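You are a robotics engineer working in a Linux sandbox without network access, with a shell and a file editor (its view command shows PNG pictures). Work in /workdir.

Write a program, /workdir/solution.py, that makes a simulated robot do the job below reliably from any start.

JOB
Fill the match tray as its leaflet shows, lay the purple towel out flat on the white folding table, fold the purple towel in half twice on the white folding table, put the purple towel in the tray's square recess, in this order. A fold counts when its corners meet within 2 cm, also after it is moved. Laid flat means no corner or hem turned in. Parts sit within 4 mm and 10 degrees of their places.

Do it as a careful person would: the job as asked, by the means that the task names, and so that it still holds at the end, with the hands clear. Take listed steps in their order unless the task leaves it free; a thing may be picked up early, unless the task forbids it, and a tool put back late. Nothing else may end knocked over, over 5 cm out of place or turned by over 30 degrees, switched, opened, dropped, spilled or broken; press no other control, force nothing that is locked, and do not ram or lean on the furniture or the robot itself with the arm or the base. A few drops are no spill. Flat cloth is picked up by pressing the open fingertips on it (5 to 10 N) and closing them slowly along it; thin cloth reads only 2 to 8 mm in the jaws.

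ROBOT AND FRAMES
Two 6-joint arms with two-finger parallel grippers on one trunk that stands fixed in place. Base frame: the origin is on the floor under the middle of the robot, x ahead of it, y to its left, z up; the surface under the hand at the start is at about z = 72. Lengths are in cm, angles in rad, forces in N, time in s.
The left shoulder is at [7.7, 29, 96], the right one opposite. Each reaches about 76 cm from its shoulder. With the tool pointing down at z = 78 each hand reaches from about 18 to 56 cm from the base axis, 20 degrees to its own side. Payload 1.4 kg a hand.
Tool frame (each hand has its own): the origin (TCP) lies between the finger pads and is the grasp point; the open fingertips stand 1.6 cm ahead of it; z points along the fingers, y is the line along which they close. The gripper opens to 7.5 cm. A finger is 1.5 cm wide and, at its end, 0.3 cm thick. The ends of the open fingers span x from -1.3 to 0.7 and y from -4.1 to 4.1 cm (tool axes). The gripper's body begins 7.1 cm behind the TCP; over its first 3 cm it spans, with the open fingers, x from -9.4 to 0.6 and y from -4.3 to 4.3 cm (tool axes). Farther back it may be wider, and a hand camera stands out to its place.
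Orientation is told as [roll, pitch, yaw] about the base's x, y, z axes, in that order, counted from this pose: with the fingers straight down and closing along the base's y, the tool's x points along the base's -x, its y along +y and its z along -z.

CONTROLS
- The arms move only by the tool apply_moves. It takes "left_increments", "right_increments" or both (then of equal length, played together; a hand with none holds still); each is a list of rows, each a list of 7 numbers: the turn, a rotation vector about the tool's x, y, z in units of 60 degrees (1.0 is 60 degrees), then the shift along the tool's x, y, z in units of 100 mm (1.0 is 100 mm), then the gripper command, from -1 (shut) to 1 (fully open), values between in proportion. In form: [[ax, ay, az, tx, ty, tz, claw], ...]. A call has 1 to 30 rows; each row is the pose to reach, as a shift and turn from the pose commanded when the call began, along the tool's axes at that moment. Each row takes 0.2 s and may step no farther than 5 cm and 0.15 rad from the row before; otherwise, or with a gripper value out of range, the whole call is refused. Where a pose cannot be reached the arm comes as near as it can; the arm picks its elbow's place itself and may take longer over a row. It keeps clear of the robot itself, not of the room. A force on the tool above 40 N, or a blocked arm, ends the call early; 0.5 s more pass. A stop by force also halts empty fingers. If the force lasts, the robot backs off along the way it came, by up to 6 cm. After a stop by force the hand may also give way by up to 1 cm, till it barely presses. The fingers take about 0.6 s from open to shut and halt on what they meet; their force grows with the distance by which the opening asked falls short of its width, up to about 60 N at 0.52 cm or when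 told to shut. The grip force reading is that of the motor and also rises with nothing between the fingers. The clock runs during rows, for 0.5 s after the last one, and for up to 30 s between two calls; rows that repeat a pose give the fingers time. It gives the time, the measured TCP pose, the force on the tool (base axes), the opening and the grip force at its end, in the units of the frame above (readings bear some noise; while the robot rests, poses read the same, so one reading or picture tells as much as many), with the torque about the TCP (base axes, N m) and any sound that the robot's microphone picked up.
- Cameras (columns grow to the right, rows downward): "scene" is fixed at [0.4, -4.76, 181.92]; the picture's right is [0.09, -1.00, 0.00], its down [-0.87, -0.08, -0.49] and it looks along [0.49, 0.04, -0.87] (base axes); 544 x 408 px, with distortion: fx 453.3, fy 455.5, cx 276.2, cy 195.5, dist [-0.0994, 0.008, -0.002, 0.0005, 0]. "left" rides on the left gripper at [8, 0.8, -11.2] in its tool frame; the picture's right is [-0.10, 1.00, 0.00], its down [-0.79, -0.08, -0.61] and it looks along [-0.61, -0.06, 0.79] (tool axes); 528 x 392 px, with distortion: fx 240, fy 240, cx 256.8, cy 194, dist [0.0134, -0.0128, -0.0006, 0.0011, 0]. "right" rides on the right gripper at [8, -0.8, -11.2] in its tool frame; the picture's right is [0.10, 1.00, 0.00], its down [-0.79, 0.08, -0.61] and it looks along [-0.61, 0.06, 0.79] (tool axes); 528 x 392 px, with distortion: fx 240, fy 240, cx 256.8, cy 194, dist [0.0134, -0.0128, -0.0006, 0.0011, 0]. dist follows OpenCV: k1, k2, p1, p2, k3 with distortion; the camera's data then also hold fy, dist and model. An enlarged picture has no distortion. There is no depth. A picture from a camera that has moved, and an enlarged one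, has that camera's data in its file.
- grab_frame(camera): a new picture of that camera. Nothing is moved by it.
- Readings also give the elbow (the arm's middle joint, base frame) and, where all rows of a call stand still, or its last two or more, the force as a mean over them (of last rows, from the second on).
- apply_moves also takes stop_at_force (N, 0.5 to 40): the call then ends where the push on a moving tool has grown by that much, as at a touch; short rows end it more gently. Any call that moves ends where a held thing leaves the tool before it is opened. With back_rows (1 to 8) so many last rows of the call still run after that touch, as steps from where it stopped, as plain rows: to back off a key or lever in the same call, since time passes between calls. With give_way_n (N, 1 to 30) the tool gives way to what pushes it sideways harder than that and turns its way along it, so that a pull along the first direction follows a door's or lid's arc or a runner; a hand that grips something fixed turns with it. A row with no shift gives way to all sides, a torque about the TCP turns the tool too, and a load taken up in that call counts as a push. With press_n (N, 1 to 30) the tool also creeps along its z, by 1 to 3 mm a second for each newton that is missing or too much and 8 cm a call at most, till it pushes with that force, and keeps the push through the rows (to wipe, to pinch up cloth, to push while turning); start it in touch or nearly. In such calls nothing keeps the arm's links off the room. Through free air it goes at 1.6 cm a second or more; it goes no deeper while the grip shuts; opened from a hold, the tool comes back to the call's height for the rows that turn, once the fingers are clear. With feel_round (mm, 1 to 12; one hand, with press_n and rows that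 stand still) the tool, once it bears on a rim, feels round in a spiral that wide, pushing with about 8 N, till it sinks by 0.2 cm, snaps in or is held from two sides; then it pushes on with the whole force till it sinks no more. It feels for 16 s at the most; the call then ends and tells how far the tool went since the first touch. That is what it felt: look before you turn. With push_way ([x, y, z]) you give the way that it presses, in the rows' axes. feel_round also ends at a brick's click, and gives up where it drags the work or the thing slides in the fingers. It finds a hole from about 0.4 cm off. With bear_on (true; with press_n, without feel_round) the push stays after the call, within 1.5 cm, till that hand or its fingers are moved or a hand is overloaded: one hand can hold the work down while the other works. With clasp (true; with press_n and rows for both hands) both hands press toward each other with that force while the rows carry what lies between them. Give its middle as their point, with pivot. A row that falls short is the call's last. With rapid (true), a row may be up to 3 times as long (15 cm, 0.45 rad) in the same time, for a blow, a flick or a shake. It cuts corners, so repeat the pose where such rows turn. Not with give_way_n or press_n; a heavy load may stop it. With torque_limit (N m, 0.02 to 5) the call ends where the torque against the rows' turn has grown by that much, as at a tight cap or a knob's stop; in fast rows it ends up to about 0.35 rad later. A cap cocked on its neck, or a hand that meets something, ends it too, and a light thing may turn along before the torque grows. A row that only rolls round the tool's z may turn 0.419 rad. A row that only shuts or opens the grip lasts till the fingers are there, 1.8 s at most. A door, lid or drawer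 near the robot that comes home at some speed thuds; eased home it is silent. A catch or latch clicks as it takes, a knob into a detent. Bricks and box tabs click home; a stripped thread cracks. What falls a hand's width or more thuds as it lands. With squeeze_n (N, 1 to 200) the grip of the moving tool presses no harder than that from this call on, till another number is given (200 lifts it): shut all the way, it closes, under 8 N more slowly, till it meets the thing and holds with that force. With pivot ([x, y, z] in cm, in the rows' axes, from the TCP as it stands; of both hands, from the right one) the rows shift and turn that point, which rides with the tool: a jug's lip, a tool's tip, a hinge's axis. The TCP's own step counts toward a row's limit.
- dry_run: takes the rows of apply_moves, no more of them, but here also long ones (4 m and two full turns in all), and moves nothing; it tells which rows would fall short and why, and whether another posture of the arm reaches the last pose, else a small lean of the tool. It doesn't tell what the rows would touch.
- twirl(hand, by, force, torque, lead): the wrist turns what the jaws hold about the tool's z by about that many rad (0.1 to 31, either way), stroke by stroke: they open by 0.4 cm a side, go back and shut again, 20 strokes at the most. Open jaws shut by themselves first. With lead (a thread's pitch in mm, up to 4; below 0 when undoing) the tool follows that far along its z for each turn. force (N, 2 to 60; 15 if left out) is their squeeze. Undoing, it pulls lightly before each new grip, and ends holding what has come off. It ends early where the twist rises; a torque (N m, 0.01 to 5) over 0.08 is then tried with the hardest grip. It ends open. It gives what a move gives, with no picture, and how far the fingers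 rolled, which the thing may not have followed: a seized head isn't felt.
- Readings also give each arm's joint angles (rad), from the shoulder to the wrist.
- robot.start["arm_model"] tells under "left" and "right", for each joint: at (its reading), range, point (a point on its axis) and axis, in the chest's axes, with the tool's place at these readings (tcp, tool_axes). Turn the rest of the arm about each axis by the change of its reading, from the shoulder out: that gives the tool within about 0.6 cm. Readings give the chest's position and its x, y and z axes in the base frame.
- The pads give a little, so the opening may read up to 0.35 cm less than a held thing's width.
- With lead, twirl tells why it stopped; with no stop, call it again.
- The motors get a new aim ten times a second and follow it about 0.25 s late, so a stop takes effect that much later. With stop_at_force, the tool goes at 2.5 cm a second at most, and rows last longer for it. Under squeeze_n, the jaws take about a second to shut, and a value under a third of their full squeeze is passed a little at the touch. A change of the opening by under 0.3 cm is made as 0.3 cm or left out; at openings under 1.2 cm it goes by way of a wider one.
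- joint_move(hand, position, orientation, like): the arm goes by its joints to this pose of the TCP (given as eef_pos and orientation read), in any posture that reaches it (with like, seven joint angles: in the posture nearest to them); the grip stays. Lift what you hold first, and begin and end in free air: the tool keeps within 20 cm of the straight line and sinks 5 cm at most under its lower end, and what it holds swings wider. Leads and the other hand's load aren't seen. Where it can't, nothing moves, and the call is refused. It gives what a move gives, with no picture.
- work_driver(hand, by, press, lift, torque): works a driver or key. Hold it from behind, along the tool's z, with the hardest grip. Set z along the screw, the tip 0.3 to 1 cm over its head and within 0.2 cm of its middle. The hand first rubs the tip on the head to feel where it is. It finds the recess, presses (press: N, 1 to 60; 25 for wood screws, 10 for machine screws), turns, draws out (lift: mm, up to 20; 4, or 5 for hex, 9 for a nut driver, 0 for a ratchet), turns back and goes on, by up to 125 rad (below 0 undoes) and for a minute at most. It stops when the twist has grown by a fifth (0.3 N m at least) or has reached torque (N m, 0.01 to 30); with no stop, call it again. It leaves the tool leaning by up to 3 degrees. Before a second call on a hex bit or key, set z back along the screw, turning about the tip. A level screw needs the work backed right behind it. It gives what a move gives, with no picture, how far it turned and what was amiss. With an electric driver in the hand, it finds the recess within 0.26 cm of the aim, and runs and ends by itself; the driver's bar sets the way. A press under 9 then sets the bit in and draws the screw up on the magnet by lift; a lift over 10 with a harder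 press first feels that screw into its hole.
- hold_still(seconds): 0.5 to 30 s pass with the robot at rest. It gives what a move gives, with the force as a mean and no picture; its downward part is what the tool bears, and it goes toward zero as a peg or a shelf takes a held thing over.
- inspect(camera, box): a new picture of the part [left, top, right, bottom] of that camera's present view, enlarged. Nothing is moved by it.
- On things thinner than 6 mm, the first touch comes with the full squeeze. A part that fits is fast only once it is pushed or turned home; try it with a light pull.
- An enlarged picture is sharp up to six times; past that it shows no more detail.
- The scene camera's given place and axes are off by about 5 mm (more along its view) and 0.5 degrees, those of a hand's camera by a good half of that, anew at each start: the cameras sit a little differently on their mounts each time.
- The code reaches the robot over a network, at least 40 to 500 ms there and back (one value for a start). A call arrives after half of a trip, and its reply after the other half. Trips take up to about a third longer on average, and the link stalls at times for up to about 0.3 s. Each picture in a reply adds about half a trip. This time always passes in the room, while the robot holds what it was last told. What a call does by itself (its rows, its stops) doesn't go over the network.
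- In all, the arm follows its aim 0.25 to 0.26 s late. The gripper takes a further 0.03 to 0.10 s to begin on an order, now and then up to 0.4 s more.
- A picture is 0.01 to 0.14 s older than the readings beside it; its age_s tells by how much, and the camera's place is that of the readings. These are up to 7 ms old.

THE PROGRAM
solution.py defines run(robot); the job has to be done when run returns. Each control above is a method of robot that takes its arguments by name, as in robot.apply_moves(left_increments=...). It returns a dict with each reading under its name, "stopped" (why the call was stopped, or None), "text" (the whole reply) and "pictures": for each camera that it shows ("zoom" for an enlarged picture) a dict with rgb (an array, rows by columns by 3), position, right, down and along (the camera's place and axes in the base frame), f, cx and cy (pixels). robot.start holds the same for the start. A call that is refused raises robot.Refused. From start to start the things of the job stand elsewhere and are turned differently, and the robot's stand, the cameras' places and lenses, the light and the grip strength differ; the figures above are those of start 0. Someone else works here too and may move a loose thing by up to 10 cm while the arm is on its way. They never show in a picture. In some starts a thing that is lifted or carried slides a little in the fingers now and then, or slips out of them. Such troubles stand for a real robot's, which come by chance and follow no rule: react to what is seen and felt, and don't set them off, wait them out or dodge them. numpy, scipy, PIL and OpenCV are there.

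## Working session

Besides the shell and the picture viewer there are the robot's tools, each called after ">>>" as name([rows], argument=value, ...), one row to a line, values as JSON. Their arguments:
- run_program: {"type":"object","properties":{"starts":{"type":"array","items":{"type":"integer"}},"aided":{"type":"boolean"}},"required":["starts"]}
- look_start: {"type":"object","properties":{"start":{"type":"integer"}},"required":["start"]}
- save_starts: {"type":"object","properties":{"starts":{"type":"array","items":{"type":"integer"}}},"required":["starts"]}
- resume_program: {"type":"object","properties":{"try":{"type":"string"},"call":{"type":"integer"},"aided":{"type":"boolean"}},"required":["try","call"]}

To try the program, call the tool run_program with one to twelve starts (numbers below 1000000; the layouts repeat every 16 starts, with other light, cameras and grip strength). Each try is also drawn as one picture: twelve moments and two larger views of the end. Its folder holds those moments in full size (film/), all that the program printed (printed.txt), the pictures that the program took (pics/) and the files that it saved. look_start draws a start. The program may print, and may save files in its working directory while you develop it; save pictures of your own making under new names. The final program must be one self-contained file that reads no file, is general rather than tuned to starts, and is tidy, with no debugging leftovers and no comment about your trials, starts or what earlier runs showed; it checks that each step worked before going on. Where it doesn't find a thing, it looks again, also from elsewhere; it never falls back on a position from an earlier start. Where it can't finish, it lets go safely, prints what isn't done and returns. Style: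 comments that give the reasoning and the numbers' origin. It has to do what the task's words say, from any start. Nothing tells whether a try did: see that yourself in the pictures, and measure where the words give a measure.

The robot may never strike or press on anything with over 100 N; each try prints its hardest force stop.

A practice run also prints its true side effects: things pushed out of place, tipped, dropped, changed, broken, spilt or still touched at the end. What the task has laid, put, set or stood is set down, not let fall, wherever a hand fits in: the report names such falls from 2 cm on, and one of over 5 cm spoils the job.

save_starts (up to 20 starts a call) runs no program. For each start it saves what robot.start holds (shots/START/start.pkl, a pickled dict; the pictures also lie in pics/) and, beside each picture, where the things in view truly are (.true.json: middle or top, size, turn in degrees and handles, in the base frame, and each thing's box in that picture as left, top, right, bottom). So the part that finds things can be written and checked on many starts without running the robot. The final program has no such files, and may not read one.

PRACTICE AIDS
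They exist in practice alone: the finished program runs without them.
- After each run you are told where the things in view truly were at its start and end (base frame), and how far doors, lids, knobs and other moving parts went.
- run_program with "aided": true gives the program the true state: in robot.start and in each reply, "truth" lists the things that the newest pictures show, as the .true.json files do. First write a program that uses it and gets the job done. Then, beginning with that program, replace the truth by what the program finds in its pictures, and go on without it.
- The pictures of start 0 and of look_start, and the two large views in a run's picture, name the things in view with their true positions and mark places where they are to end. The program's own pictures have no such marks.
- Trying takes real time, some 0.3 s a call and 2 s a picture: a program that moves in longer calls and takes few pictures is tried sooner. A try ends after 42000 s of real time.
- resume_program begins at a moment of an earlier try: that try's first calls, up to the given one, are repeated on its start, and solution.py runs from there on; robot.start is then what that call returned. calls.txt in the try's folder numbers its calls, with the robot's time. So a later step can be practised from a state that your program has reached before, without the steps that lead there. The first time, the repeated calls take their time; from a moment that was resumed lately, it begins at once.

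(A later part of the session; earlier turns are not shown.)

```bash
cd /workdir && cat src/80_towel.py
```

```text
# ------------------------------------------------------------------------------------------ the towel's three steps

HANG = 25.5     # fingertips this high over the table hold the towel by two corners just clear of it
# In the second fold the inner layer takes the shorter way, and ends pi * LAYER, 1.7 cm, past the outer one. The first
# fold makes up for most of that: its upper hem lies 0.8 cm short by itself, and is set this far toward the end that stays.
SHEAR = 0.6
MEET = 1.85     # corners have to meet within 2 cm; pictures overstate their distance by 0.15, give or take 0.2
ROUNDS = 36     # looks at the towel, each followed by one step; a fold that is done again adds about six
ASIDE = 5.0     # a pinch leaves a crease that would curl a corner for good, so hems are pinched this far from their ends


class Figure:
    """The towel lying as an oblong, with the axes ahead and left that are nearest to the robot's own."""

    def __init__(self, corners):
        self.middle = corners.mean(0)
        edges = np.roll(corners, -1, 0) - corners
        self.ahead = max((unit(k * (edges[i] - edges[i + 2])) for i in (0, 1) for k in (1, -1)), key=lambda way: way[0])
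        self.left = np.cross(UP, self.ahead)
        self.corners = {(i, j): corners[(corners @ (i * self.ahead + j * self.left)).argmax()]
                        for i in (1, -1) for j in (1, -1)}
        self.depths = [norm(self.corners[1, j] - self.corners[-1, j]) for j in (1, -1)]
        self.widths = [norm(self.corners[i, 1] - self.corners[i, -1]) for i in (1, -1)]

    @staticmethod
    def upright(middle, half, yaw):
        return Figure(square_about(middle, half, yaw)[[0, 2, 3, 1]])

    def hem(self, i, j, aside=ASIDE, edges=2):
        """The grasp on the far (i = 1) or near (-1) hem, beside its left (j = 1) or right (-1) corner."""
        return Grasp(self.corners[i, j], [i * self.ahead, j * self.left][:edges], 1, aside)

    def side(self, j, layers):
        """The grasp in the middle of a stack's left or right side."""
        return Grasp(self.corners[-1, j], [j * self.left, -self.ahead], layers, np.mean(self.depths) / 2)

    def shows(self, folds):
        """Whether its size is that of the towel after so many folds. A hem that is turned in takes 2 cm or more."""
        return all(TOWEL / 2 - 2.1 < min(sizes) and max(sizes) < TOWEL / 2 + 1.9 if halved else
                   TOWEL - 1.8 < min(sizes) and TOWEL - 1.4 < np.mean(sizes) and max(sizes) < TOWEL + 2
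                   for sizes, halved in ((self.depths, folds > 0), (self.widths, folds > 1)))


class Towel:
    """The work on the towel. folds tells how far it has got: None, 0 (laid flat), 1 or 2."""

    def __init__(self, table):
        self.table, self.rig = table, table.rig
        self.hands = dict(zip(self.rig.arms.values(), (1, -1)))     # each arm's own side
        self.middle, self.folds, self.tried = table.tray.point(10, 30, TABLE), None, []
        area = table.tray.point(0, 44, TABLE)
        views = list(itertools.islice(table.views_of(area, 42), 1))
        self.rig.park(*self.hands, clear=square_about(area, 16))
        self.chart, self.bare = bare_table(self.rig.look(), *views, towel_too=True)
        self.site = self.find_site()

    def room(self, points):
        """How far the bare table reaches around these points."""
        return sample(self.bare, self.chart.pixels(points))

    def find_site(self):
        """The place for the flat towel: on bare table, clear of the shelf, each corner in easy reach of its arm."""
        def cost(site):
            points = square_about(at(site, TABLE), TOWEL / 2, site[2], 9)
            reach = max(norm(points[i, :2] - SHOULDER[side][:2]) for i, side in ((80, 'left'), (72, 'right')))
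            # The towel lands up to 2.5 cm off, and on its right a finger has to come down beside it later.
            free = self.room(points).reshape(9, 9)
            return (3 * max(0, 2.5 - free.min()) + 1.5 * max(0, 4.5 - free[:5, 0].min()) + 0.3 * max(0, reach - 54)
                    + 2 * max(0, reach - 61) + max(0, 26.5 - points[:, 0].min()) + 3 * abs(site[2])
                    + max(0, self.table.first_tray.local(points)[:, 0].max() + 5 - LEAFLET))

        x, y, yaw = min(itertools.product(range(36, 48), range(-10, 36), np.arange(-40, 41, 8) * DEG), key=cost)
        return Figure.upright(np.array([x, y, TABLE]), TOWEL / 2, yaw)

    def see(self):
        """The towel's figure, if it lies as an oblong, and the holds for spreading it.

        The hands' cameras help out where the scene camera shows neither a whole oblong nor a good hold.
        """
        table, rig, holds = self.table, self.rig, []
        rig.park(*self.hands, clear=square_about(self.middle, 16))
        found = towel_middle(rig.look())
        for arm in self.hands:
            found = found or search_with_hand(rig, arm, towel_middle)
        if not found:
            raise Trouble('the towel was not found')
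        self.middle = found[0]
        for view in itertools.chain([rig.look(None, square_about(self.middle, 17), 2.0)], table.views_of(self.middle, 42, 25)):
            view.hidden = table.covered(view, table.parts)
            outline = Outline([view], self.middle, 28, 2 ** (self.folds or 0))
            corners = outline.oblong()
            holds += self.holds_for(outline)
            if corners is not None and outline.seen.mean() > 0.93:
                return Figure(corners), holds
            if self.folds is None and outline.seen.all() and outline.area < 580 and max(holds, default=[0])[0] > 0.5:
                break
        return None, holds

    # ---- laying it flat

    def holds_for(self, outline):
        """Pairs of grasps by which the towel may open out, and single ones, as (promise, a tie-break, grasps).

        Best are two neighbouring corners, a hem's length apart; then a corner and the other end of what shows of its
        hem. Either leaves the two trailing corners free for the next round. A heap can also be towed by one corner,
        which draws it out and into reach, but would spoil a towel that is mostly open. What has been tried promises less.
        """
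        tips, count, options = outline.tips(), len(outline.points), []
        towing = 0.03 + ramp(outline.area, 430, 300)

        def beside(i, sense):
            """The grasp on the hem that leaves a tip forward (1) or backward (-1), if enough of that hem shows."""
            corner, run = tips[i][1], outline.hem(i, sense)
            along = unit(at(outline.points[(i + sense * min(run, 80)) % count], TABLE) - corner)
            # A short hem has to leave room for both hands.
            return run >= 55 and Grasp(corner, [sense * np.cross(along, UP), -along], 1, np.interp(run, (140, 200), (3, ASIDE)))

        corners = {i: Grasp(place, sides) for i, (_, place, sides) in tips.items()}
        for i, (likeness, corner, _) in tips.items():
            options.append((0.1 * towing * likeness, [corners[i]]))
            for j in tips:
                between = tips[j][1] - corner
                if not 12 < norm(between) < TOWEL + 1.5:
                    continue
                # Neighbouring corners have the cloth to one side of them; a hold across the middle leaves it doubled.
                promise = (math.sqrt((likeness + 0.05) * (tips[j][0] + 0.05)) * (0.4 + ramp(norm(between), 20, 24.5))
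                           * ramp(cross(unit(between), outline.middle - corner), 0, 5) ** 2)
                for first, second in itertools.product((beside(i, 1), corners[i]), (beside(j, -1), corners[j])):
                    if first and second and promise > 0.02:
                        options.append((promise * (1 - 0.15 * (first.diagonal + second.diagonal)), [first, second]))
            for sense in 1, -1:
                run = outline.hem(i, sense)
                if run >= 100:
                    first = beside(i, sense)
                    spot = at(outline.points[(i + sense * min(run - 15, round(10 * (TOWEL - ASIDE)))) % count], TABLE)
                    options += [(likeness * run / 380, [first, Grasp(spot, first.sides[:1])]),
                                (towing * likeness * run / 450, [first])]

        def handy(hold):
            """An edge that runs ahead makes one arm reach across the other, above all if it is the towel's left one."""
            spots = [grasp.spot for grasp in hold]
            loss = 0.75 if np.mean(spots, 0)[1] > outline.middle[1] else 0.25
            return (1 - loss * ramp(abs(unit(spots[0] - spots[-1])[0]), 0.8, 0.92)) * 0.85 ** sum(
                norm(spot - old) < 4 for spot in spots for old in self.tried)

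        return [(promise * handy(hold), id(hold), hold) for promise, hold in options]

    def plan_spread(self, hold):
        """How the hands can take the towel by these grasps and lay it on the site, never turning it over; or None.

        Returns (cost, their first axes, their last axes, the grasps, the grasps at the end, the way of the laying).
        """
        site, options = self.site, []
        for arms, i in itertools.product(itertools.permutations(self.hands, len(hold)), (1, -1)):
            starts = {arm: hold[arms.index(arm)] for arm in self.hands if arm in arms}
            left, right = (list(starts.values())[k].point for k in (0, -1))
            ends = {arm: site.hem(i, self.hands[arm], start.aside, len(start.sides)) for arm, start in starts.items()}
            way, plan, extra = i * site.ahead, None, 0.0
            if len(hold) == 1:
                goal = ends[arms[0]].point
                pull = unit(goal - left)
                plan = norm(goal - left) > 10 and transfer(self.table, starts, ends, self.towing, 40, 60)
                # A tow back across the heap would only roll it over; and what trails should end on the site.
                extra = 4 * pull @ hold[0].inward + norm(goal - 14 * pull - site.middle) / 3
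            elif i * cross(left - right, self.middle - right) > 0:
                # Cloth on the robot's side of the hands is laid down outward, the hands ending at the far edge.
                # They stay as far apart as they are. One that holds a plain hem takes all of the shortfall.
                loose = [arm for arm, grasp in starts.items() if len(grasp.sides) == 1] or list(starts)
                shortfall = np.subtract(*(math.dist(*(grasp.spot for grasp in each.values())) for each in (ends, starts)))
                for arm in loose:
                    ends[arm] = ends[arm].shifted(-shortfall / len(loose) * self.hands[arm] * site.left)
                plan = transfer(self.table, starts, ends, functools.partial(self.raising, way), 40, 70)
            if plan:
                options.append((plan[0] + extra, *plan[1:], starts, ends, way))
        return min(options, key=lambda option: option[0], default=None)

    @staticmethod
    def towing(starts, ends):
        """The curve that drags the heap over the table by one corner; sideways at first, to get round the ball rest."""
        return lambda t: {arm: (start + (ends[arm][0] - start) * [t ** 1.6, t, t] + min(3.0, 30 * t, 30 - 30 * t) * UP,
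                                blend(R, ends[arm][1], t)) for arm, (start, R) in starts.items()}

    @staticmethod
    def raising(way, starts, ends):
        """The curve from the pinches up to where the towel hangs, ready to be laid down along way to the ends."""
        (middle, across), (goal, onward) = (
            (np.mean(points, 0), (points[0] - points[-1]) * [1, 1, 0])
            for points in ([point for point, _ in stops.values()] for stops in (starts, ends)))
        # The laying is 31 cm long, so that it drags the towel's trailing edge straight; the shelf may cut it short.
        goal = goal - min(31.0, (goal[0] - 20.5) / max(way[0], 0.1)) * way
        turn = wrap(heading(onward) - heading(across))

        def curve(t):
            centre = at(middle + t * t * (goal - middle), middle[2] + (TABLE + HANG - middle[2]) * t * (2 - t))
            return {arm: (centre + sign * (0.5 - 0.02 * t) * rot([0, 0, t * t * turn]) @ across,
                          blend(starts[arm][1], ends[arm][1], t)) for arm, sign in zip(starts, (1, -1))}

        return curve

    def spread(self, holds):
        """One round of laying flat, by the most promising hold that the arms can take."""
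        rig = self.rig
        plan = next(filter(None, (self.plan_spread(hold) for *_, hold in sorted(holds, reverse=True))), None)
        if plan is None:
            raise Trouble('no place on the towel could be reached')
        _, first, last, starts, ends, way = plan
        before, self.tried = self.tried, self.tried + 4 * [grasp.spot for grasp in starts.values()]
        pinch(rig, starts, first)
        stops = {arm: ends[arm].held(R) for arm, R in last.items()}
        route = self.towing if len(starts) == 1 else functools.partial(self.raising, way)
        curve = route({arm: (tip_of(arm), arm.pose[1]) for arm in starts}, stops)
        follow(rig, curve, 4, 0.0, 0.08)
        self.tried = []
        follow(rig, curve, 18, 0.08)
        if len(starts) == 2:
            self.lay(curve(1.0), stops)
            self.tried = before[-4:] + [tip_of(arm) for arm in ends]
        self.middle = self.site.middle
        release(rig, {arm: end.shifted(tip_of(arm) - stops[arm][0]) for arm, end in ends.items()}, last)

    def lay(self, aloft, stops):
        """Pulls the hanging towel taut, and lays it down, dragging it after the hands to their stops."""
        top, goal = (np.mean([point for point, _ in each.values()], 0) for each in (aloft, stops))

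        def hands(centre, span):
            return {arm: (centre + self.hands[arm] * span / 2 * self.site.left, R) for arm, (_, R) in stops.items()}

        span = asked = math.dist(*map(tip_of, stops))
        # The arms are springs: once the cloth is taut they lag, and 8 mm of that is a pull of 2 to 4 N.
        while asked - span < 0.8 and asked < TOWEL + 2:
            asked += 1.3
            follow(self.rig, lambda t: hands(top, span + t * (asked - span)), 3)
            span = math.dist(*map(tip_of, stops))
        # The trailing edge first brushes the table, which flips a curled corner back before it can be caught under.
        follow(self.rig, lambda t: hands(at(top + min(1.0, t / 0.9) * (goal - top),
                                            TABLE + np.interp(t, (0, 0.3, 0.86, 1), (HANG, HANG - 5, 1.3, 0.5))), span), 26)

    # ---- folding it

    @staticmethod
    def arch(starts, ends):
        """The curve of a fold. It rises at 55 degrees: any steeper, it would pull the half that stays after it."""
        return lambda t: {arm: (start + t * (ends[arm][0] - start)
                                + 0.45 * norm(ends[arm][0] - start) * math.sin(math.pi * t) * UP, blend(R, ends[arm][1], t))
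                          for arm, (start, R) in starts.items()}

    def fold(self, figure):
        """Folds the far half onto the near one with both hands, or then the right half onto the left one with one hand.

        The pinched spot goes to its mirror image. Returns False if the arms can't do that where the towel lies.
        """
        rig, ahead, left = self.rig, figure.ahead, figure.left
        if self.folds == 0:
            if self.room(figure.corners[-1, -1] + TOWEL / 4 * ahead) < min(1.2, self.room(self.site.corners[-1, -1]) - 2):
                return False    # the second fold's outer finger would come down on something
            starts, targets = ({arm: figure.hem(i, j) for arm, j in self.hands.items()} for i in (1, -1))
            # Cloth doesn't shear, so the upper layer can only be set aside by turning it about the crease's middle.
            # A hem that is let go unrolls 2.5 mm past the mirror image.
            across, aims = ahead, {arm: (0.25 + j * SHEAR * (1 - 2 * ASIDE / TOWEL)) * ahead
                                   + SHEAR * (1 - 2 * BITE[1] / TOWEL) * left for arm, j in self.hands.items()}
        else:
            arm = rig.arms['left']
            starts, targets = {arm: figure.side(-1, 2)}, {arm: figure.side(1, 2)}
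            # The upper half is laid a little too far: it falls 4 mm short by itself, and as much again on its way to the tray.
            across, aims = left, {arm: 1.35 * left + 0.3 * ahead}
        lift = (2 ** self.folds * LAYER + 0.15) * UP
        plan = transfer(self.table, starts, {arm: target.shifted(lift) for arm, target in targets.items()}, self.arch,
                        30, 9, mirrored=True)
        if not plan:
            return False
        _, first, last = plan
        bites = pinch(rig, starts, first)
        held = {arm: (tip_of(arm), arm.pose[1]) for arm in starts}

        def ends():
            result = {}
            for arm, target in targets.items():
                p, R = target.pose(last[arm], target.shut)
                spot = target.point + bites[arm] - 2 * (bites[arm] @ across) * across + aims[arm]
                result[arm] = target.shifted(at(spot - p - R @ target.finger(last[arm], target.shut), 0.0) + lift)
            return result

        def curve():
            return self.arch(held, {arm: end.held(last[arm]) for arm, end in ends().items()})

        follow(rig, curve(), 4, 0.0, 0.1)
        follow(rig, curve(), 16, 0.1, 0.8)
        targets = {arm: target.found_by(rig, arm) or target for arm, target in targets.items()}
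        follow(rig, curve(), 7, 0.8, 0.98)
        trim(rig, {arm: (*end.pose(last[arm], end.shut), 0.0) for arm, end in ends().items()})
        release(rig, ends(), last)
        self.folds += 1
        return True

    def corners_meet(self, figure):
        """Whether the folded towel's corners lie together, at its near left corner and after one fold also at its right."""
        for j in (1, -1)[:3 - self.folds]:
            corner, diagonal = figure.corners[-1, j], unit(j * figure.left - figure.ahead)
            self.rig.park(*self.hands, clear=square_about(figure.middle, 16))
            views = itertools.chain([self.rig.look(None, [corner], 6.5)], self.table.views_of(corner, 27, 6.5))
            if next(filter(None, (corner_spread(view, corner, diagonal, 2 ** self.folds) for view in views)), MEET) >= MEET:
                return False
        return True

    # ---- putting it in the tray

    @staticmethod
    def sledging(arm, start, end, scooped, first, last):
        """The curve that draws the packet along behind its raised crease, from the fingertips' pose scooped.

        Hanging free, its layers would swing apart; lying flat, the lowest would drag behind. With the crease 8.5 cm up
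        a third of it trails. Over the recess the crease comes down steeply, so that the corners stay where they are.
        """
        (origin, R0), (goal, R1) = scooped, end.held(last)
        high = at(goal + 2 * end.inward, TABLE + 8.5)
        length = norm(high - origin)
        knots = np.array([origin, origin - length / 4 * start.inward, high + length / 2 * end.inward, high])

        def curve(t):
            if t > 0.8:
                down = (t - 0.8) / 0.2
                return {arm: (high + (goal - high) * [down ** 2, down ** 2, down], R1)}
            t /= 0.8
            place = np.array([(1 - t) ** 3, 3 * t * (1 - t) ** 2, 3 * t * t * (1 - t), t ** 3]) @ knots
            gone = norm((place - origin)[:2])
            R = blend(blend(R0, start.held(first)[1], ramp(gone, 2, 10)), R1, ramp(t, 0.25, 0.75))
            return {arm: (at(place, np.interp(gone, (0, 6), (origin[2], high[2]))), R)}

        return curve

    def plan_stow(self, arm, figure):
        """The grasps and the hand's axes at both ends of the packet's way, as (start, end, first, last).

        The hand takes the last crease 3.5 cm from the hems, which keeps the layers from rolling over each other there.
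        Its tilt, and the packet's place and turn in the recess, are chosen so that it passes between shelf and balls.
        """
        table, tray, yaw = self.table, self.table.tray, heading(figure.ahead)
        start = Grasp(figure.corners[-1, -1], [-figure.left, -figure.ahead], 4, 3.5)
        for tilt, shift, skew in sorted(itertools.product(range(-4, 37, 4), np.arange(-3, 5) * 0.5, range(-8, 13, 4)),
                                        key=lambda choice: norm(np.subtract(choice, (2, 0, 0)) / (8, 1, 6))):
            turn = rot([0, 0, tray.yaw + skew * DEG - yaw])
            # The crease is let go 9 mm up, with the packet a little left of the middle: it unrolls to the right.
            end = Grasp(tray.point(RECESS_U + shift, 0.8, TRAY_FLOOR + 0.9) + turn @ (start.point - figure.middle),
                        [turn @ side for side in start.sides], 4, start.aside)
            first, last = attitude(yaw, tilt * DEG), attitude(tray.yaw + skew * DEG, tilt * DEG)
            (p, R, _), (place, axes) = start.scooping(first, 2.2, 1.1), end.pose(last, end.shut)
            poses = [(p, R, 1.1), start.scooping(first, -1.2, 4.0), (place, axes, 3.0)]
            poses += [(place - 3 * end.inward + lift * UP, axes, 3.0) for lift in (1, HOVER)]
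            if (all(arm.slack(p, R) > 0.02 and table.clearance(p + gripper_points(arm, gap) @ R.T, None, False) > 0.5
                    for p, R, gap in poses)
                    and passable(table, self.sledging(arm, start, end, (p + R @ pad(R), R), first, last))):
                return start, end, first, last
        raise Trouble('the recess is out of reach')

    def stow(self, figure):
        """Takes the packet by its last crease, where no layer can slip out, and lays it in the recess."""
        table, rig, arm = self.table, self.rig, self.rig.arms['right']
        pose = table.lookout(arm, table.tray.point(0, 0), 34)
        if pose:
            rig.go(arm, *pose, OPEN)
            table.update_tray(arm)
        start, end, first, last = self.plan_stow(arm, figure)
        scoop(rig, arm, start, first)
        curve = self.sledging(arm, start, end, (tip_of(arm), arm.pose[1]), first, last)
        for rows, *part in (8, 0.0, 0.12), (30, 0.12, 0.8), (14, 0.8, 1.0):
            follow(rig, curve, rows, *part)
        unscoop(rig, arm, end)
        self.middle = table.tray.point(RECESS_U, 0, TRAY_FLOOR)

    def stowed(self):
        """Whether a hand's picture shows the packet inside the recess, as small as before and with its corners together."""
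        for view in self.table.views_of(self.middle, 30, 13):
            outline = Outline([self.table.measure_tray(view) or view], self.middle, 16, 4)
            if outline.area > 100 and outline.seen.mean() > 0.9:
                inside = self.table.tray.local(np.c_[outline.points, np.zeros(len(outline.points))])[:, :2] - (RECESS_U, 0)
                box = cv2.boxPoints(cv2.minAreaRect(outline.points.astype(np.float32)))
                figure = Figure(np.c_[box, np.full(4, TRAY_FLOOR)])
                return ((abs(inside) < np.add(RECESS_HALF, 0.3)).all() and max(figure.depths + figure.widths) < TOWEL / 2 + 3
                        and self.corners_meet(figure))
        return False

    def put_down(self):
        """After a mishap: whatever the shut jaws may still hold is laid down across the site, and let go."""
        rig, site = self.rig, self.site
        arms = [arm for arm in self.hands if arm.opening == 0]
        if not arms:
            return
        tips = {arm: tip_of(arm) for arm in arms}
        middle = np.mean(list(tips.values()), 0)
        if middle[2] > TABLE + 7:
            side = math.copysign(1, (middle - site.middle) @ site.ahead)
            for place in at(site.middle + 5 * side * site.ahead, middle[2]), at(site.middle - 8 * side * site.ahead, TABLE + 2):
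                rig.move(in_step({arm: (*tip_pose(arm, at(tips[arm] - middle + place, place[2]), arm.pose[1]), 0.0)
                                  for arm in arms}, 2.0), touching=True)
        else:
            rig.move(in_step({arm: (*tip_pose(arm, at(tips[arm], min(tips[arm][2], TABLE + 3)), arm.pose[1]), 0.0)
                              for arm in arms}, 1.0), touching=True)
        # A rolled hand rises as it opens, or its lower finger would push on the table.
        for rises in {arm: 2.3 * abs(arm.pose[1][2, 1]) for arm in arms}, dict.fromkeys(arms, HOVER):
            rig.move(in_step({arm: (arm.pose[0] + rises[arm] * UP, arm.pose[1], 4.5) for arm in arms}, 0.8), touching=True)

    def work(self):
        """Looks, and does the next step that the towel's shape allows. A shape that is wrong is laid flat anew."""
        for _ in range(ROUNDS):
            figure, holds = self.see()
            self.folds = next((folds for folds in (self.folds or 0, 0) if figure and figure.shows(folds)), None)
            try:
                if self.folds and not self.corners_meet(figure):
                    self.folds = None
                if self.folds == 2:
                    self.stow(figure)
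                    if self.stowed():
                        return
                    self.folds = None
                elif self.folds is None or not self.fold(figure):
                    self.folds = None
                    self.spread(holds)
            except (Mishap, self.rig.robot.Refused):
                self.put_down()
        raise Trouble('the towel would not ' + ('lie flat' if self.folds is None else 'stay folded'))
```

```bash
cd /workdir && cat src/70_cloth.py src/60_outline.py
```

```text
# ----------------------------------------------------------------------------------------------- handling cloth

# By the number of layers: how far inside the rim the inner finger presses, and how much higher than on one layer it
# stands there. Bent up into the jaws, a loose layer falls 0.8 cm short of the one above, so two need more bite.
# Four are scooped up at a crease, and these numbers only tell how they are laid down.
BITE, RISE = {1: 2.7, 2: 3.5, 4: 3.3}, {1: 0.0, 2: 0.45, 4: 1.3}
BESIDE = 0.6        # the outer finger comes down this far outside the rim
SQUASHED = 0.3      # what one layer reads in the shut jaws, and under a pressing fingertip
PRESS = 6.5         # N; the task asks for 5 to 10
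SCOOP = 58 * DEG    # a finger pushed along the table jams unless it leans by more than the angle of friction, about 45
GUARD = 2.5         # the robot stops arms that come about this near to each other
HOVER = 6.0         # from this height a hand's camera sees 2.5 cm past the place where the fingers will come down


class Mishap(Exception):
    """The cloth was not caught or has slipped, or an arm was stopped on its way."""


def tip_pose(arm, point, R):
    R = arm.eased(point - R @ pad(R), R)
    return point - R @ pad(R), R


def tip_of(arm):
    p, R, _ = arm.pose
    return p + R @ pad(R)


class Grasp:
    """A place where the jaws straddle the cloth's rim: a corner or a spot on a hem, with the ways that the edges face.

    With aside, the fingers take the first of a corner's edges that far from the corner.
    """

    def __init__(self, point, sides, layers=1, aside=0.0, bite=None):
        self.point, self.sides, self.layers, self.aside = point, sides, layers, aside
        self.diagonal = len(sides) == 2 and not aside
        self.inward = -unit(sum(sides) if self.diagonal else sides[0])
        self.yaw = heading(self.inward) + math.pi / 2       # of a hand that closes straight across the rim
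        self.bite = bite or BITE[layers]
        self.wide, self.shut = self.bite + BESIDE, layers * SQUASHED
        self.rim = point - aside * sides[-1]
        self.spot = self.rim + self.bite * self.inward      # where the inner finger presses

    def shifted(self, step, deeper=0.0):
        return Grasp(self.point + step, self.sides, self.layers, self.aside, self.bite + deeper)

    def span(self, R):
        """The opening that puts the outer finger beside the cloth; jaws that are askew to a hem need more."""
        return self.wide if self.diagonal else self.wide / max(0.7, abs(R[:, 1] @ self.inward))

    def finger(self, R, opening):
        """The inner fingertip, which is the one on the cloth, in the tool's axes."""
        return pad(R) + [0, math.copysign(opening / 2, R[:, 1] @ self.inward), 0]

    def pose(self, R, opening, lift=0.0):
        """The tool's pose with the inner fingertip on the cloth, given the hand's axes with level jaws.

        On a stack the hand rolls, so that the outer fingertip still reaches the table and gets under the last layer.
        """
        way, rise = math.copysign(1, R[:, 1] @ self.inward) * R[:, 1], RISE[self.layers]
        rolled = rot(math.asin(rise / max(opening, rise + 1.3)) * np.cross(way, UP)) @ R
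        # Jaws that are askew to a corner's diagonal still have to cross it inside the cloth.
        inner = self.rim + 1.7 * (self.inward - (self.inward @ way) * way) + self.bite * way if self.diagonal else self.spot
        return inner + (rise + SQUASHED + lift) * UP - rolled @ self.finger(R, opening), rolled

    def scooping(self, R, inside, opening, lift=0.0):
        """The tool's pose and opening with the hand rolled far over and its lower fingertip that far inside the rim."""
        rolled = rot(SCOOP * np.cross(self.inward, UP)) @ R
        lower = self.rim + inside * self.inward + (SQUASHED + lift) * UP
        return lower - rolled @ (self.finger(R, opening) * [1, -1, 1]), rolled, opening

    def held(self, R):
        """The shut fingertips' place and the tool's axes."""
        p, rolled = self.pose(R, self.shut)
        return p + rolled @ pad(rolled), rolled

    def stances(self, table, arm, freedom):
        """How an arm can pinch here, within freedom (degrees) of closing straight across: (cost, turn, tilt, axes)."""
        body = gripper_points(arm, self.wide)
        upper = np.tile(body[:, 2] < -4, 3)
        for turn, tilt in itertools.product(range(0, 360, 10), (-15, -7, 2, 10, 18, 25, 31, 36, 41)):
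            askew, R = abs(wrap(turn, 180)), attitude(self.yaw + turn * DEG, tilt * DEG)
            if askew > freedom or arm.slack(*self.pose(R, self.wide)) < 0.05:
                continue
            poses = [self.pose(R, self.wide), self.pose(R, self.shut), self.pose(R, self.wide, HOVER)]
            slack, points = min(arm.slack(*pose) for pose in poses), np.concatenate([p + body @ axes.T for p, axes in poses])
            # All but the fingers stay above the ball rest, which is 1.2 cm high, and the tray.
            room = min(table.clearance(points, None, False), table.clearance(points[upper]) - 0.9)
            if slack > 0.05 and room > 0.6:
                yield askew / 40 + ((tilt - 10) / 26) ** 2 + 2 * max(0, 0.25 - slack) + max(0, 1.2 - room), turn, tilt, R

    def found_by(self, rig, arm):
        """The same grasp, measured again by a hand that is over it; None if that hand doesn't see the rim there."""
        outline = Outline([rig.look(arm, [self.point, self.rim], 5.5)], self.rim, 7.0 + self.aside / 2, self.layers)
        point = outline.locate(self.point, self.sides, self.aside)
        if point is None:
            # A corner that is not square, or half hidden by the heap, still shows as the rim's outermost point.
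            offsets = outline.points[outline.seen] - self.rim[:2]
            near = offsets[np.linalg.norm(offsets, axis=1) < 1.5]
            if not len(near):
                return None
            point = self.point + at(near[(near @ self.inward[:2] + 0.5 * np.linalg.norm(near, axis=1)).argmin()], 0)
        return self.shifted(point - self.point)


def spacing(poses):
    """How near two arms in these poses, {arm: (place, axes)}, come to each other."""
    if len(poses) < 2 or math.dist(*(pose[0] for pose in poses.values())) > 55:
        return 20.0
    clouds = []
    for arm, (p, R, *_) in poses.items():
        joints = arm.skeleton(arm.joints(p, R)[0])[0]
        clouds.append(np.r_[np.linspace(joints[0], joints[1], 6), np.linspace(joints[1], joints[2], 6)[1:], joints[3:4],
                            p + gripper_points(arm, 3.0) @ R.T])
    # The links are 10 cm thick; the robot's own guard gives the upper arms, with their motors, a wider berth.
    radii = np.pad([7.0] * 6 + [5.0] * 6, (0, len(clouds[0]) - 12))
    return (cdist(*clouds) - radii - radii[:, None]).min()


def in_turns(paths):
    """Times the arms' rows, together or one after the other, so that they keep apart: (least spacing, rows)."""
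    longest, options = max(map(len, paths.values())), []
    for late in None, *paths:
        waits = {arm: longest - len(rows) if late is None else longest * (arm is late) for arm, rows in paths.items()}
        timed = {arm: [arm.pose] * waits[arm] + rows for arm, rows in paths.items()}
        options.append((min(spacing({arm: rows[min(i, len(rows) - 1)] for arm, rows in timed.items()})
                            for i in range(3, 2 * longest + 3)), timed))
        if options[-1][0] > GUARD:
            break
    return max(options, key=lambda option: option[0])


def passable(table, curve):
    """Whether the arms can take the fingertips along curve(t) -> {arm: (point, axes)}."""
    for t in np.linspace(1, 0.1, 10):
        poses = {arm: tip_pose(arm, *stop) for arm, stop in curve(t).items()}
        if spacing(poses) < GUARD or any(
                arm.slack(p, R) < -0.01 or table.clearance(p + gripper_points(arm, 0.0) @ R.T, None, False) < 0.6
                for arm, (p, R) in poses.items()):
            return False
    return True


def cheapest(options, count):
    """The cheapest ways to pick one option, (cost, ...), for each arm, {arm: options}: (cost, {arm: the rest of it})."""
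    picks = heapq.nsmallest(count, itertools.product(*options.values()), key=lambda pick: sum(one[0] for one in pick))
    return [(sum(one[0] for one in pick), {arm: one[1:] for arm, one in zip(options, pick)}) for pick in picks]


def transfer(table, starts, ends, route, freedom, leeway, mirrored=False):
    """The best way to pinch the cloth at starts and lay it down at ends, each {arm: Grasp}, or None.

    The hands turn as the cloth does and keep their tilt, within leeway (degrees); in a fold, mirrored, it passes under the other finger.
    route makes the curve between the fingertips' poses at both ends. Returns (cost, first axes, last axes).
    """
    def clear(grasps, choices, count):
        """A few of the cheapest choices in which the arms keep apart, low and lifted."""
        return itertools.islice(((cost, pick) for cost, pick in cheapest(choices, count) if all(
            spacing({arm: grasps[arm].pose(pick[arm][0], grasps[arm].shut, lift) for arm in pick}) > GUARD + 0.5
            for lift in (0, HOVER))), 0, count // 50, 3)

    options = {}
    for arm, start in starts.items():
        firsts, options[arm] = list(start.stances(table, arm, freedom)), []
        lasts = list(ends[arm].stances(table, arm, freedom + leeway)) if firsts else []
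        for cost, turn, tilt, R in firsts:
            twists = [math.hypot(wrap(last[1] - (180 - turn if mirrored else turn), 360), last[2] - tilt) for last in lasts]
            # The hand takes the shorter way round, which must not lead through the stop of its roll joint.
            onward = [(0.6 * last[0] + twist / 30, last[3]) for last, twist in zip(lasts, twists) if twist <= leeway
                      and abs(swivel(arm, ends[arm].point, last[3]) - swivel(arm, start.point, R)) < 170 * DEG]
            if onward:
                options[arm].append((cost + min(one[0] for one in onward), R, onward))
        if not options[arm]:
            return None
    for cost, pick in clear(starts, options, 1800):
        for _, last in clear(ends, {arm: onward for arm, (_, onward) in pick.items()}, 600):
            axes = [{arm: one[0] for arm, one in choice.items()} for choice in (pick, last)]
            held = [{arm: grasps[arm].held(R) for arm, R in each.items()} for grasps, each in zip((starts, ends), axes)]
            if passable(table, route(*held)):
                return cost, *axes
    return None


def swivel(arm, point, R):
    """The hand's yaw, counted on through the turret and the roll joint without ever wrapping round."""
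    radial = heading(point - SHOULDER[arm.side])
    return radial + wrap(hand_yaw(R) - radial)


def blend(R0, R1, t):
    return R0 @ rot(t * rotvec(R0.T @ R1))


def follow(rig, curve, rows, start=0.0, end=1.0):
    """Takes the fingertips that hold the cloth along a curve, or a part of it."""
    stops = [curve(start + t * (end - start)) for t in ease(np.arange(1, rows + 1) / rows)]
    paths = {arm: [(*tip_pose(arm, *stop[arm]), 0.0) for stop in stops] for arm in stops[0]}
    if rig.move(paths, touching=True) or any(arm.gap < SQUASHED / 2 or norm(tip_of(arm) - point) > 3
                                             for arm, (point, _) in stops[-1].items()):
        raise Mishap


def in_step(stops, step):
    """Rows that take several arms to their stops, {arm: (place, axes, opening)}, in the same time."""
    count = max(len(arm.path(stop, step=step, rows=2)) for arm, stop in stops.items())
    return {arm: arm.path(stop, step=step, rows=count) for arm, stop in stops.items()}


def trim(rig, stops):
    """Takes out the last millimetres by which friction leaves the arms off their stops."""
    for _ in range(2):
        if all(norm(arm.pose[0] - stop[0]) < 0.17 for arm, stop in stops.items()):
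            break
        rig.move(in_step(stops, 0.4), touching=True)


def approach(rig, stops):
    """Brings the hands to their stops over the cloth; where their ways would cross, first to places farther apart."""
    rig.park(*(arm for arm in rig.arms.values() if len(stops) == 2 or arm not in stops))
    for arm in stops:
        rig.renew(arm)
    middle = np.mean([stop[0] for stop in stops.values()], 0)
    for apart in 0.0, 4.0, 8.0:
        paths = {arm: rig.over(arm, p + apart * unit(p - middle), *rest) for arm, (p, *rest) in stops.items()}
        least, paths = in_turns(paths)
        if least > GUARD - 0.5:
            break
    if least < GUARD - 0.5 or rig.move(paths) or apart and rig.move(in_step(stops, 2.0)):
        raise Mishap


def pinch(rig, grasps, axes):
    """Hovers, looks, presses the open fingertips on the cloth and closes them slowly; a hand that misses tries deeper.

    The inner finger stays where it is and the outer one sweeps the rim up against it, so the towel isn't dragged.
    Returns for each arm the step from the grasp's point, as its camera saw it, to where the inner finger came down.
    """
    def stops(lift):
        return {arm: (*grasp.pose(axes[arm], grasp.span(axes[arm]), lift), grasp.span(axes[arm]))
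                for arm, grasp in grasps.items()}

    def pressing(arm, opening, share):
        grasp = grasps[arm]
        force = -share * (PRESS + 0.8 * (grasp.layers - 1)) * UP
        return (*arm.pushing(*grasp.pose(axes[arm], max(opening, grasp.shut)), force), opening)

    approach(rig, stops(HOVER))
    bites = {}
    for _ in range(2):
        grasps = {arm: grasp.found_by(rig, arm) for arm, grasp in grasps.items()}
        if None in grasps.values():
            break
        spans = {arm: stop[2] for arm, stop in stops(0.0).items()}
        rig.move(in_step(stops(1.3), 1.6), touching=True)
        trim(rig, stops(1.3))
        rig.move(in_step(stops(0.3), 0.4), touching=True)
        rig.move({arm: [pressing(arm, spans[arm], share) for share in (0, 0.35, 0.7, 1)] for arm in grasps}, True)
        for arm, grasp in grasps.items():
            bites[arm] = at(arm.pose[0] + arm.pose[1] @ grasp.finger(axes[arm], spans[arm]) - grasp.point, 0.0)
        # The gripper takes steps of 3 mm or more only, and none under 1.2 cm but the last.
        count = int((min(spans.values()) - 1.3) / 0.33) + 1
        if rig.move({arm: [pressing(arm, opening, 1) for opening in (*np.linspace(spans[arm], 1.3, count)[1:], 0, 0, 0)]
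                     for arm in grasps}, True, squeeze_n=200):
            break
        grasps = {arm: grasp.shifted(0.0, 0.7) for arm, grasp in grasps.items() if arm.gap < 0.6 * SQUASHED}
        if not grasps:
            return bites
        rig.move(in_step(stops(HOVER), 1.2), touching=True)
    raise Mishap


def scoop(rig, arm, grasp, R):
    """Slides one fingertip along the table under a stack's crease while the other closes down on it.

    A pinch would bend the stack up into the jaws, which draws the upper layers out of line.
    """
    approach(rig, {arm: (*grasp.pose(R, 4.0, HOVER), 4.0)})
    grasp = grasp.found_by(rig, arm)
    if grasp is None or rig.move({arm: arm.path(*(grasp.scooping(R, -1.2, 4.0, lift) for lift in (3.5, 0.6)), step=1.6)}):
        raise Mishap
    p, rolled, _ = grasp.scooping(R, -1.2, 4.0)
    rig.move({arm: [(*arm.pushing(p, rolled, -force * UP), 4.0) for force in (0, 1.5, 3)]}, touching=True)
    touch = np.clip(arm.pose[0][2] - p[2], -0.4, 0.4)
    # The upper fingertip comes down 2.8 cm inside the rim, and the lower one passes under it.
    rows = [grasp.scooping(R, inside, 4.0, touch) for inside in np.linspace(-1.2, 2.8 - 4.0 * math.cos(SCOOP), 6)]
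    rows += [(*grasp.scooping(R, 2.8 - max(opening, 1.1) * math.cos(SCOOP), max(opening, 1.1), touch)[:2], opening)
             for opening in (*np.linspace(4.0, 1.6, 8)[1:], 0, 0, 0)]
    if rig.move({arm: [(*arm.pushing(p, axes, -1.5 * UP), opening) for p, axes, opening in rows]}, True,
                squeeze_n=200) or arm.gap < 2 * SQUASHED:
        raise Mishap


def unscoop(rig, arm, grasp):
    """The upper finger lifts off the stack, and the lower one slides out sideways from under it."""
    p, R, _ = arm.pose
    way = math.copysign(0.5, R[:, 1] @ grasp.inward) * R[:, 1]
    rows = [(p + (opening - arm.gap) * way, R, opening) for opening in (1.5, 2.0, 2.5, 3.0, 3.0)]
    rig.move({arm: rows + glide(rows[-1], (rows[-1][0] - 4 * grasp.inward + UP, R, 3.0), 0.6)}, touching=True)
    rig.move({arm: arm.path((arm.pose[0] + HOVER * UP, R), step=1.5)})


def release(rig, grasps, axes):
    """The pinch in reverse: one finger stays on the cloth while the other backs away, so that the rim can unroll."""
    like = next(iter(grasps.values()))
    openings = np.arange(max(1.3, like.shut + 0.5), like.wide + 0.9, 0.45)
    rig.move({arm: [(*grasp.pose(axes[arm], opening), opening) for opening in openings] for arm, grasp in grasps.items()},
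             touching=True)
    rig.move(in_step({arm: (*grasp.pose(axes[arm], openings[-1], HOVER), openings[-1]) for arm, grasp in grasps.items()}, 1.5))


# ---------------------------------------------------------------------------------------------- seeing the towel

TOWEL, LAYER = 25.8, 0.55   # the towel's side and thickness, measured in pictures


def cross(a, b):
    return a[..., 0] * b[..., 1] - a[..., 1] * b[..., 0]


def line_through(points):
    """The best line through points in the plane: its middle, its way from first to last, and their scatter about it."""
    middle = points.mean(0)
    _, spread, axes = np.linalg.svd(points - middle, full_matrices=False)
    return middle, axes[0] * np.sign(axes[0] @ (points[-1] - points[0])), spread[1] / math.sqrt(len(points))


def square_about(middle, half, yaw=0.0, count=2):
    """A grid of count by count points that fills a level square."""
    shares = np.linspace(-half, half, count)
    return middle + np.array([(x, y, 0) for x in shares for y in shares]) @ rot([0, 0, yaw]).T


def towel_middle(view):
    """The middle of the largest purple patch in a picture, as a list of one point or of none."""
    chart = Chart((10, -70), (85, 80), 0.5)
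    mask = (chart.draw(view, purple(view), TABLE + 1.0) > 0.5).astype(np.uint8)
    blobs = cv2.findContours(mask, cv2.RETR_EXTERNAL, cv2.CHAIN_APPROX_SIMPLE)[0]
    area, middle = max(map(hull_area, blobs), key=lambda blob: blob[0], default=(0, None))
    return [at(chart.places(middle), TABLE)] if area * chart.cell ** 2 > 25 else []


def corner_spread(view, corner, diagonal, layers):
    """How far apart the corners of a stack's layers lie, seen from above; None if the picture doesn't show that place.

    Rays fan out from inside the corner. On each, the first sharp step in brightness is the top layer's rim and the end
    of the purple is the whole stack's. The corners are the outermost points of these two rims.
    """
    radii, ways = np.arange(0, 9, 0.03), np.array([toward(heading(diagonal) + turn * DEG) for turn in range(-48, 49)])
    top, middle = (corner + level * LAYER * UP - 5.5 * diagonal + ways[:, None] * radii[:, None]
                   for level in (layers - 0.1, layers / 2))
    if sample(view.hidden, view.project(top[20:-20, :220]), 1).any() or unit(view.c - corner)[2] < math.cos(28 * DEG):
        return None
    brightness = np.log(sample(view.rgb.mean(2), view.project(top)) + 0.03)
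    slope = abs(gaussian_filter(brightness, (0.7, 1.3), (0, 1))) / 0.03
    # Wrinkles change the brightness by less than 55 percent per cm; the innermost 1.8 cm tell the grain.
    step = (slope > max(0.55, 7 * np.median(slope[:, :60]))) & (radii > 1)
    beyond = np.logical_and.accumulate(sample(purple(view), view.project(middle))[:, ::-1] < 0.5, 1)[:, ::-1]
    corners = []
    for fan, edge, rays in (top, step, [48]), (middle, beyond, [21, 48, 75]):
        rim = fan[np.arange(len(fan)), median_filter(edge.argmax(1), 5)]
        corners += list(rim[(rim @ ways[rays].T).argmax(0), :2])
    return cdist(corners, corners).max()


class Outline:
    """The towel's footprint around middle: points 1 mm apart, counter-clockwise, and which of them are in plain sight."""

    def __init__(self, views, middle, half, layers=1):
        chart, self.ground, self.layers = Chart(middle - half, middle + half, 0.07), middle[2], layers
        cloth = unseen = 1.0
        # A place lies under the cloth if its foot and its top look purple in every picture that shows them.
        # That leaves out the cloth's sides, and much of what a heap hides behind itself.
        levels = self.ground + 0.05, self.ground + layers * LAYER
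        for view in views:
            tint, hidden = purple(view), cv2.dilate(view.hidden, np.ones((5, 5), np.uint8)).astype(np.float32)
            blind = np.maximum(*(chart.draw(view, hidden, z, 1.0) for z in levels))
            cloth = np.minimum(cloth, np.maximum(blind, np.minimum(*(chart.draw(view, tint, z) for z in levels))))
            unseen = np.minimum(unseen, blind)
        unseen[[0, -1]] = unseen[:, [0, -1]] = 1
        mask = ((cloth > 0.5) & (unseen < 0.5)).astype(np.uint8)
        contours = cv2.findContours(mask, cv2.RETR_EXTERNAL, cv2.CHAIN_APPROX_NONE)[0]
        contour = max(contours, key=cv2.contourArea, default=np.zeros((1, 1, 2), np.int32))
        rough = gaussian_filter1d(chart.places(contour[:, 0]), 1.0, axis=0, mode='wrap')
        way = np.r_[0, np.linalg.norm(np.diff(rough, axis=0), axis=1).cumsum()]
        self.points = np.array([np.interp(np.arange(0, way[-1] + 0.05, 0.1), way, k) for k in rough.T]).T
        self.seen = sample(cv2.dilate(unseen, np.ones((5, 5), np.uint8)), chart.pixels(self.points)) == 0
        self.area, self.middle = cv2.contourArea(contour) * chart.cell ** 2, at(self.points.mean(0), self.ground)
        tangents = np.roll(self.points, -3, 0) - np.roll(self.points, 3, 0)
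        self.normals = tangents[:, ::-1] * [1, -1] / np.maximum(np.linalg.norm(tangents, axis=1, keepdims=True), 1e-6)

    def rim(self, point, outward):
        """How far beyond a point lies the edge that faces outward; None if none is seen within 2.5 cm."""
        offsets = self.points - point[:2]
        beyond = offsets @ outward[:2]
        near = self.seen & (abs(cross(offsets, outward)) < 0.6) & (abs(beyond) < 2.5) & (self.normals @ outward[:2] > 0.7)
        return float(np.median(beyond[near])) if near.sum() > 3 else None

    def locate(self, point, sides, aside=0.0):
        """Finds a corner or a place on a hem again near where it is expected, given which ways its edges face; or None.

        With aside, the first edge is measured that far from the corner, and the second may be out of sight.
        """
        for back in 3.0, 1.4:
            steps = []
            for side, distance in zip(sides, (aside or back, back)):
                steps.append(self.rim(point - distance * (sum(sides) - side), side))
                point = point + (steps[-1] or 0.0) * side
        return None if None in steps[:1 if aside else 2] else point

    def oblong(self):
        """The corners of the straight-sided figure that the towel makes, counter-clockwise; None if it makes none.

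        A corner that is turned in by 2 cm each way leaves the figure's corner 1.4 cm outside the cloth.
        """
        if self.area < 80:
            return None
        box = cv2.boxPoints(cv2.minAreaRect(self.points.astype(np.float32))).astype(float)
        box = box[::int(np.sign(cross(box[1] - box[0], box[2] - box[1])))]
        lines = []
        for a, b in zip(box, np.roll(box, -1, 0)):
            share = (self.points - a) @ (b - a) / norm(b - a) ** 2
            own = self.seen & (abs(share - 0.5) < 0.42) & (cross(self.normals, unit(b - a)) > 0.7)
            if own.sum() < 3 * norm(b - a):
                return None
            lines.append(line_through(self.points[own]))
        corners = np.array([a + u * cross(b - a, v) / cross(u, v)
                            for (a, u, _), (b, v, _) in zip(lines, lines[1:] + lines[:1])])
        missing, wavy = cdist(self.points, corners).min(0).max(), max(line[2] for line in lines)
        # In a stack each layer has its own corners, which makes the figure less neat.
        neat = missing < 0.95 + 0.2 * self.layers and wavy < 0.33 + 0.07 * self.layers
        return np.c_[corners, np.full(4, self.ground)] if neat else None

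    def tips(self):
        """Where the outline comes to a point, as {index: (likeness to one of the towel's corners, place, sides)}.

        Folds make such points too, but theirs are rounded, or are not square.
        """
        points, count, found = self.points, len(self.points), {}
        before, after = (np.roll(points, k, 0) - points for k in (9, -9))
        angle = np.arctan2(cross(after, before), (after * before).sum(1)) % (2 * math.pi)
        for i in np.flatnonzero((angle == minimum_filter1d(angle, 25, mode='wrap')) & (angle < 150 * DEG)):
            legs = [(i + sign * np.arange(3, 17)) % count for sign in (1, -1)]
            if self.seen[np.r_[i, legs[0][:8], legs[1][:8]]].all():
                (a, u, bent_a), (b, v, bent_b) = (line_through(points[leg]) for leg in legs)
                blunt = norm(a + u * cross(b - a, v) / max(cross(u, v), 0.2) - points[i])
                askew = math.asin(np.clip(u @ v, -1, 1))
                likeness = math.exp(-(askew / (18 * DEG)) ** 2 - (blunt / 0.25) ** 2 - ((bent_a + bent_b) / 0.06) ** 2)
                found[i] = likeness, at(points[i], self.ground), [toward(heading(-u - v) + k * math.pi / 4) for k in (1, -1)]
        return found

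    def hem(self, start, sense):
        """For how many points the outline runs straight from one of them, forward (sense 1) or backward (-1)."""
        run = self.points[(start + sense * np.arange(round(10 * TOWEL) + 15)) % len(self.points)] - self.points[start]
        # A hem that lies flat bows by 3 percent at most.
        return next((n - 5 for n in range(30, len(run), 5)
                     if abs(cross(run[:n], unit(run[n]))).max() > 0.3 + 0.002 * n), len(run))
```

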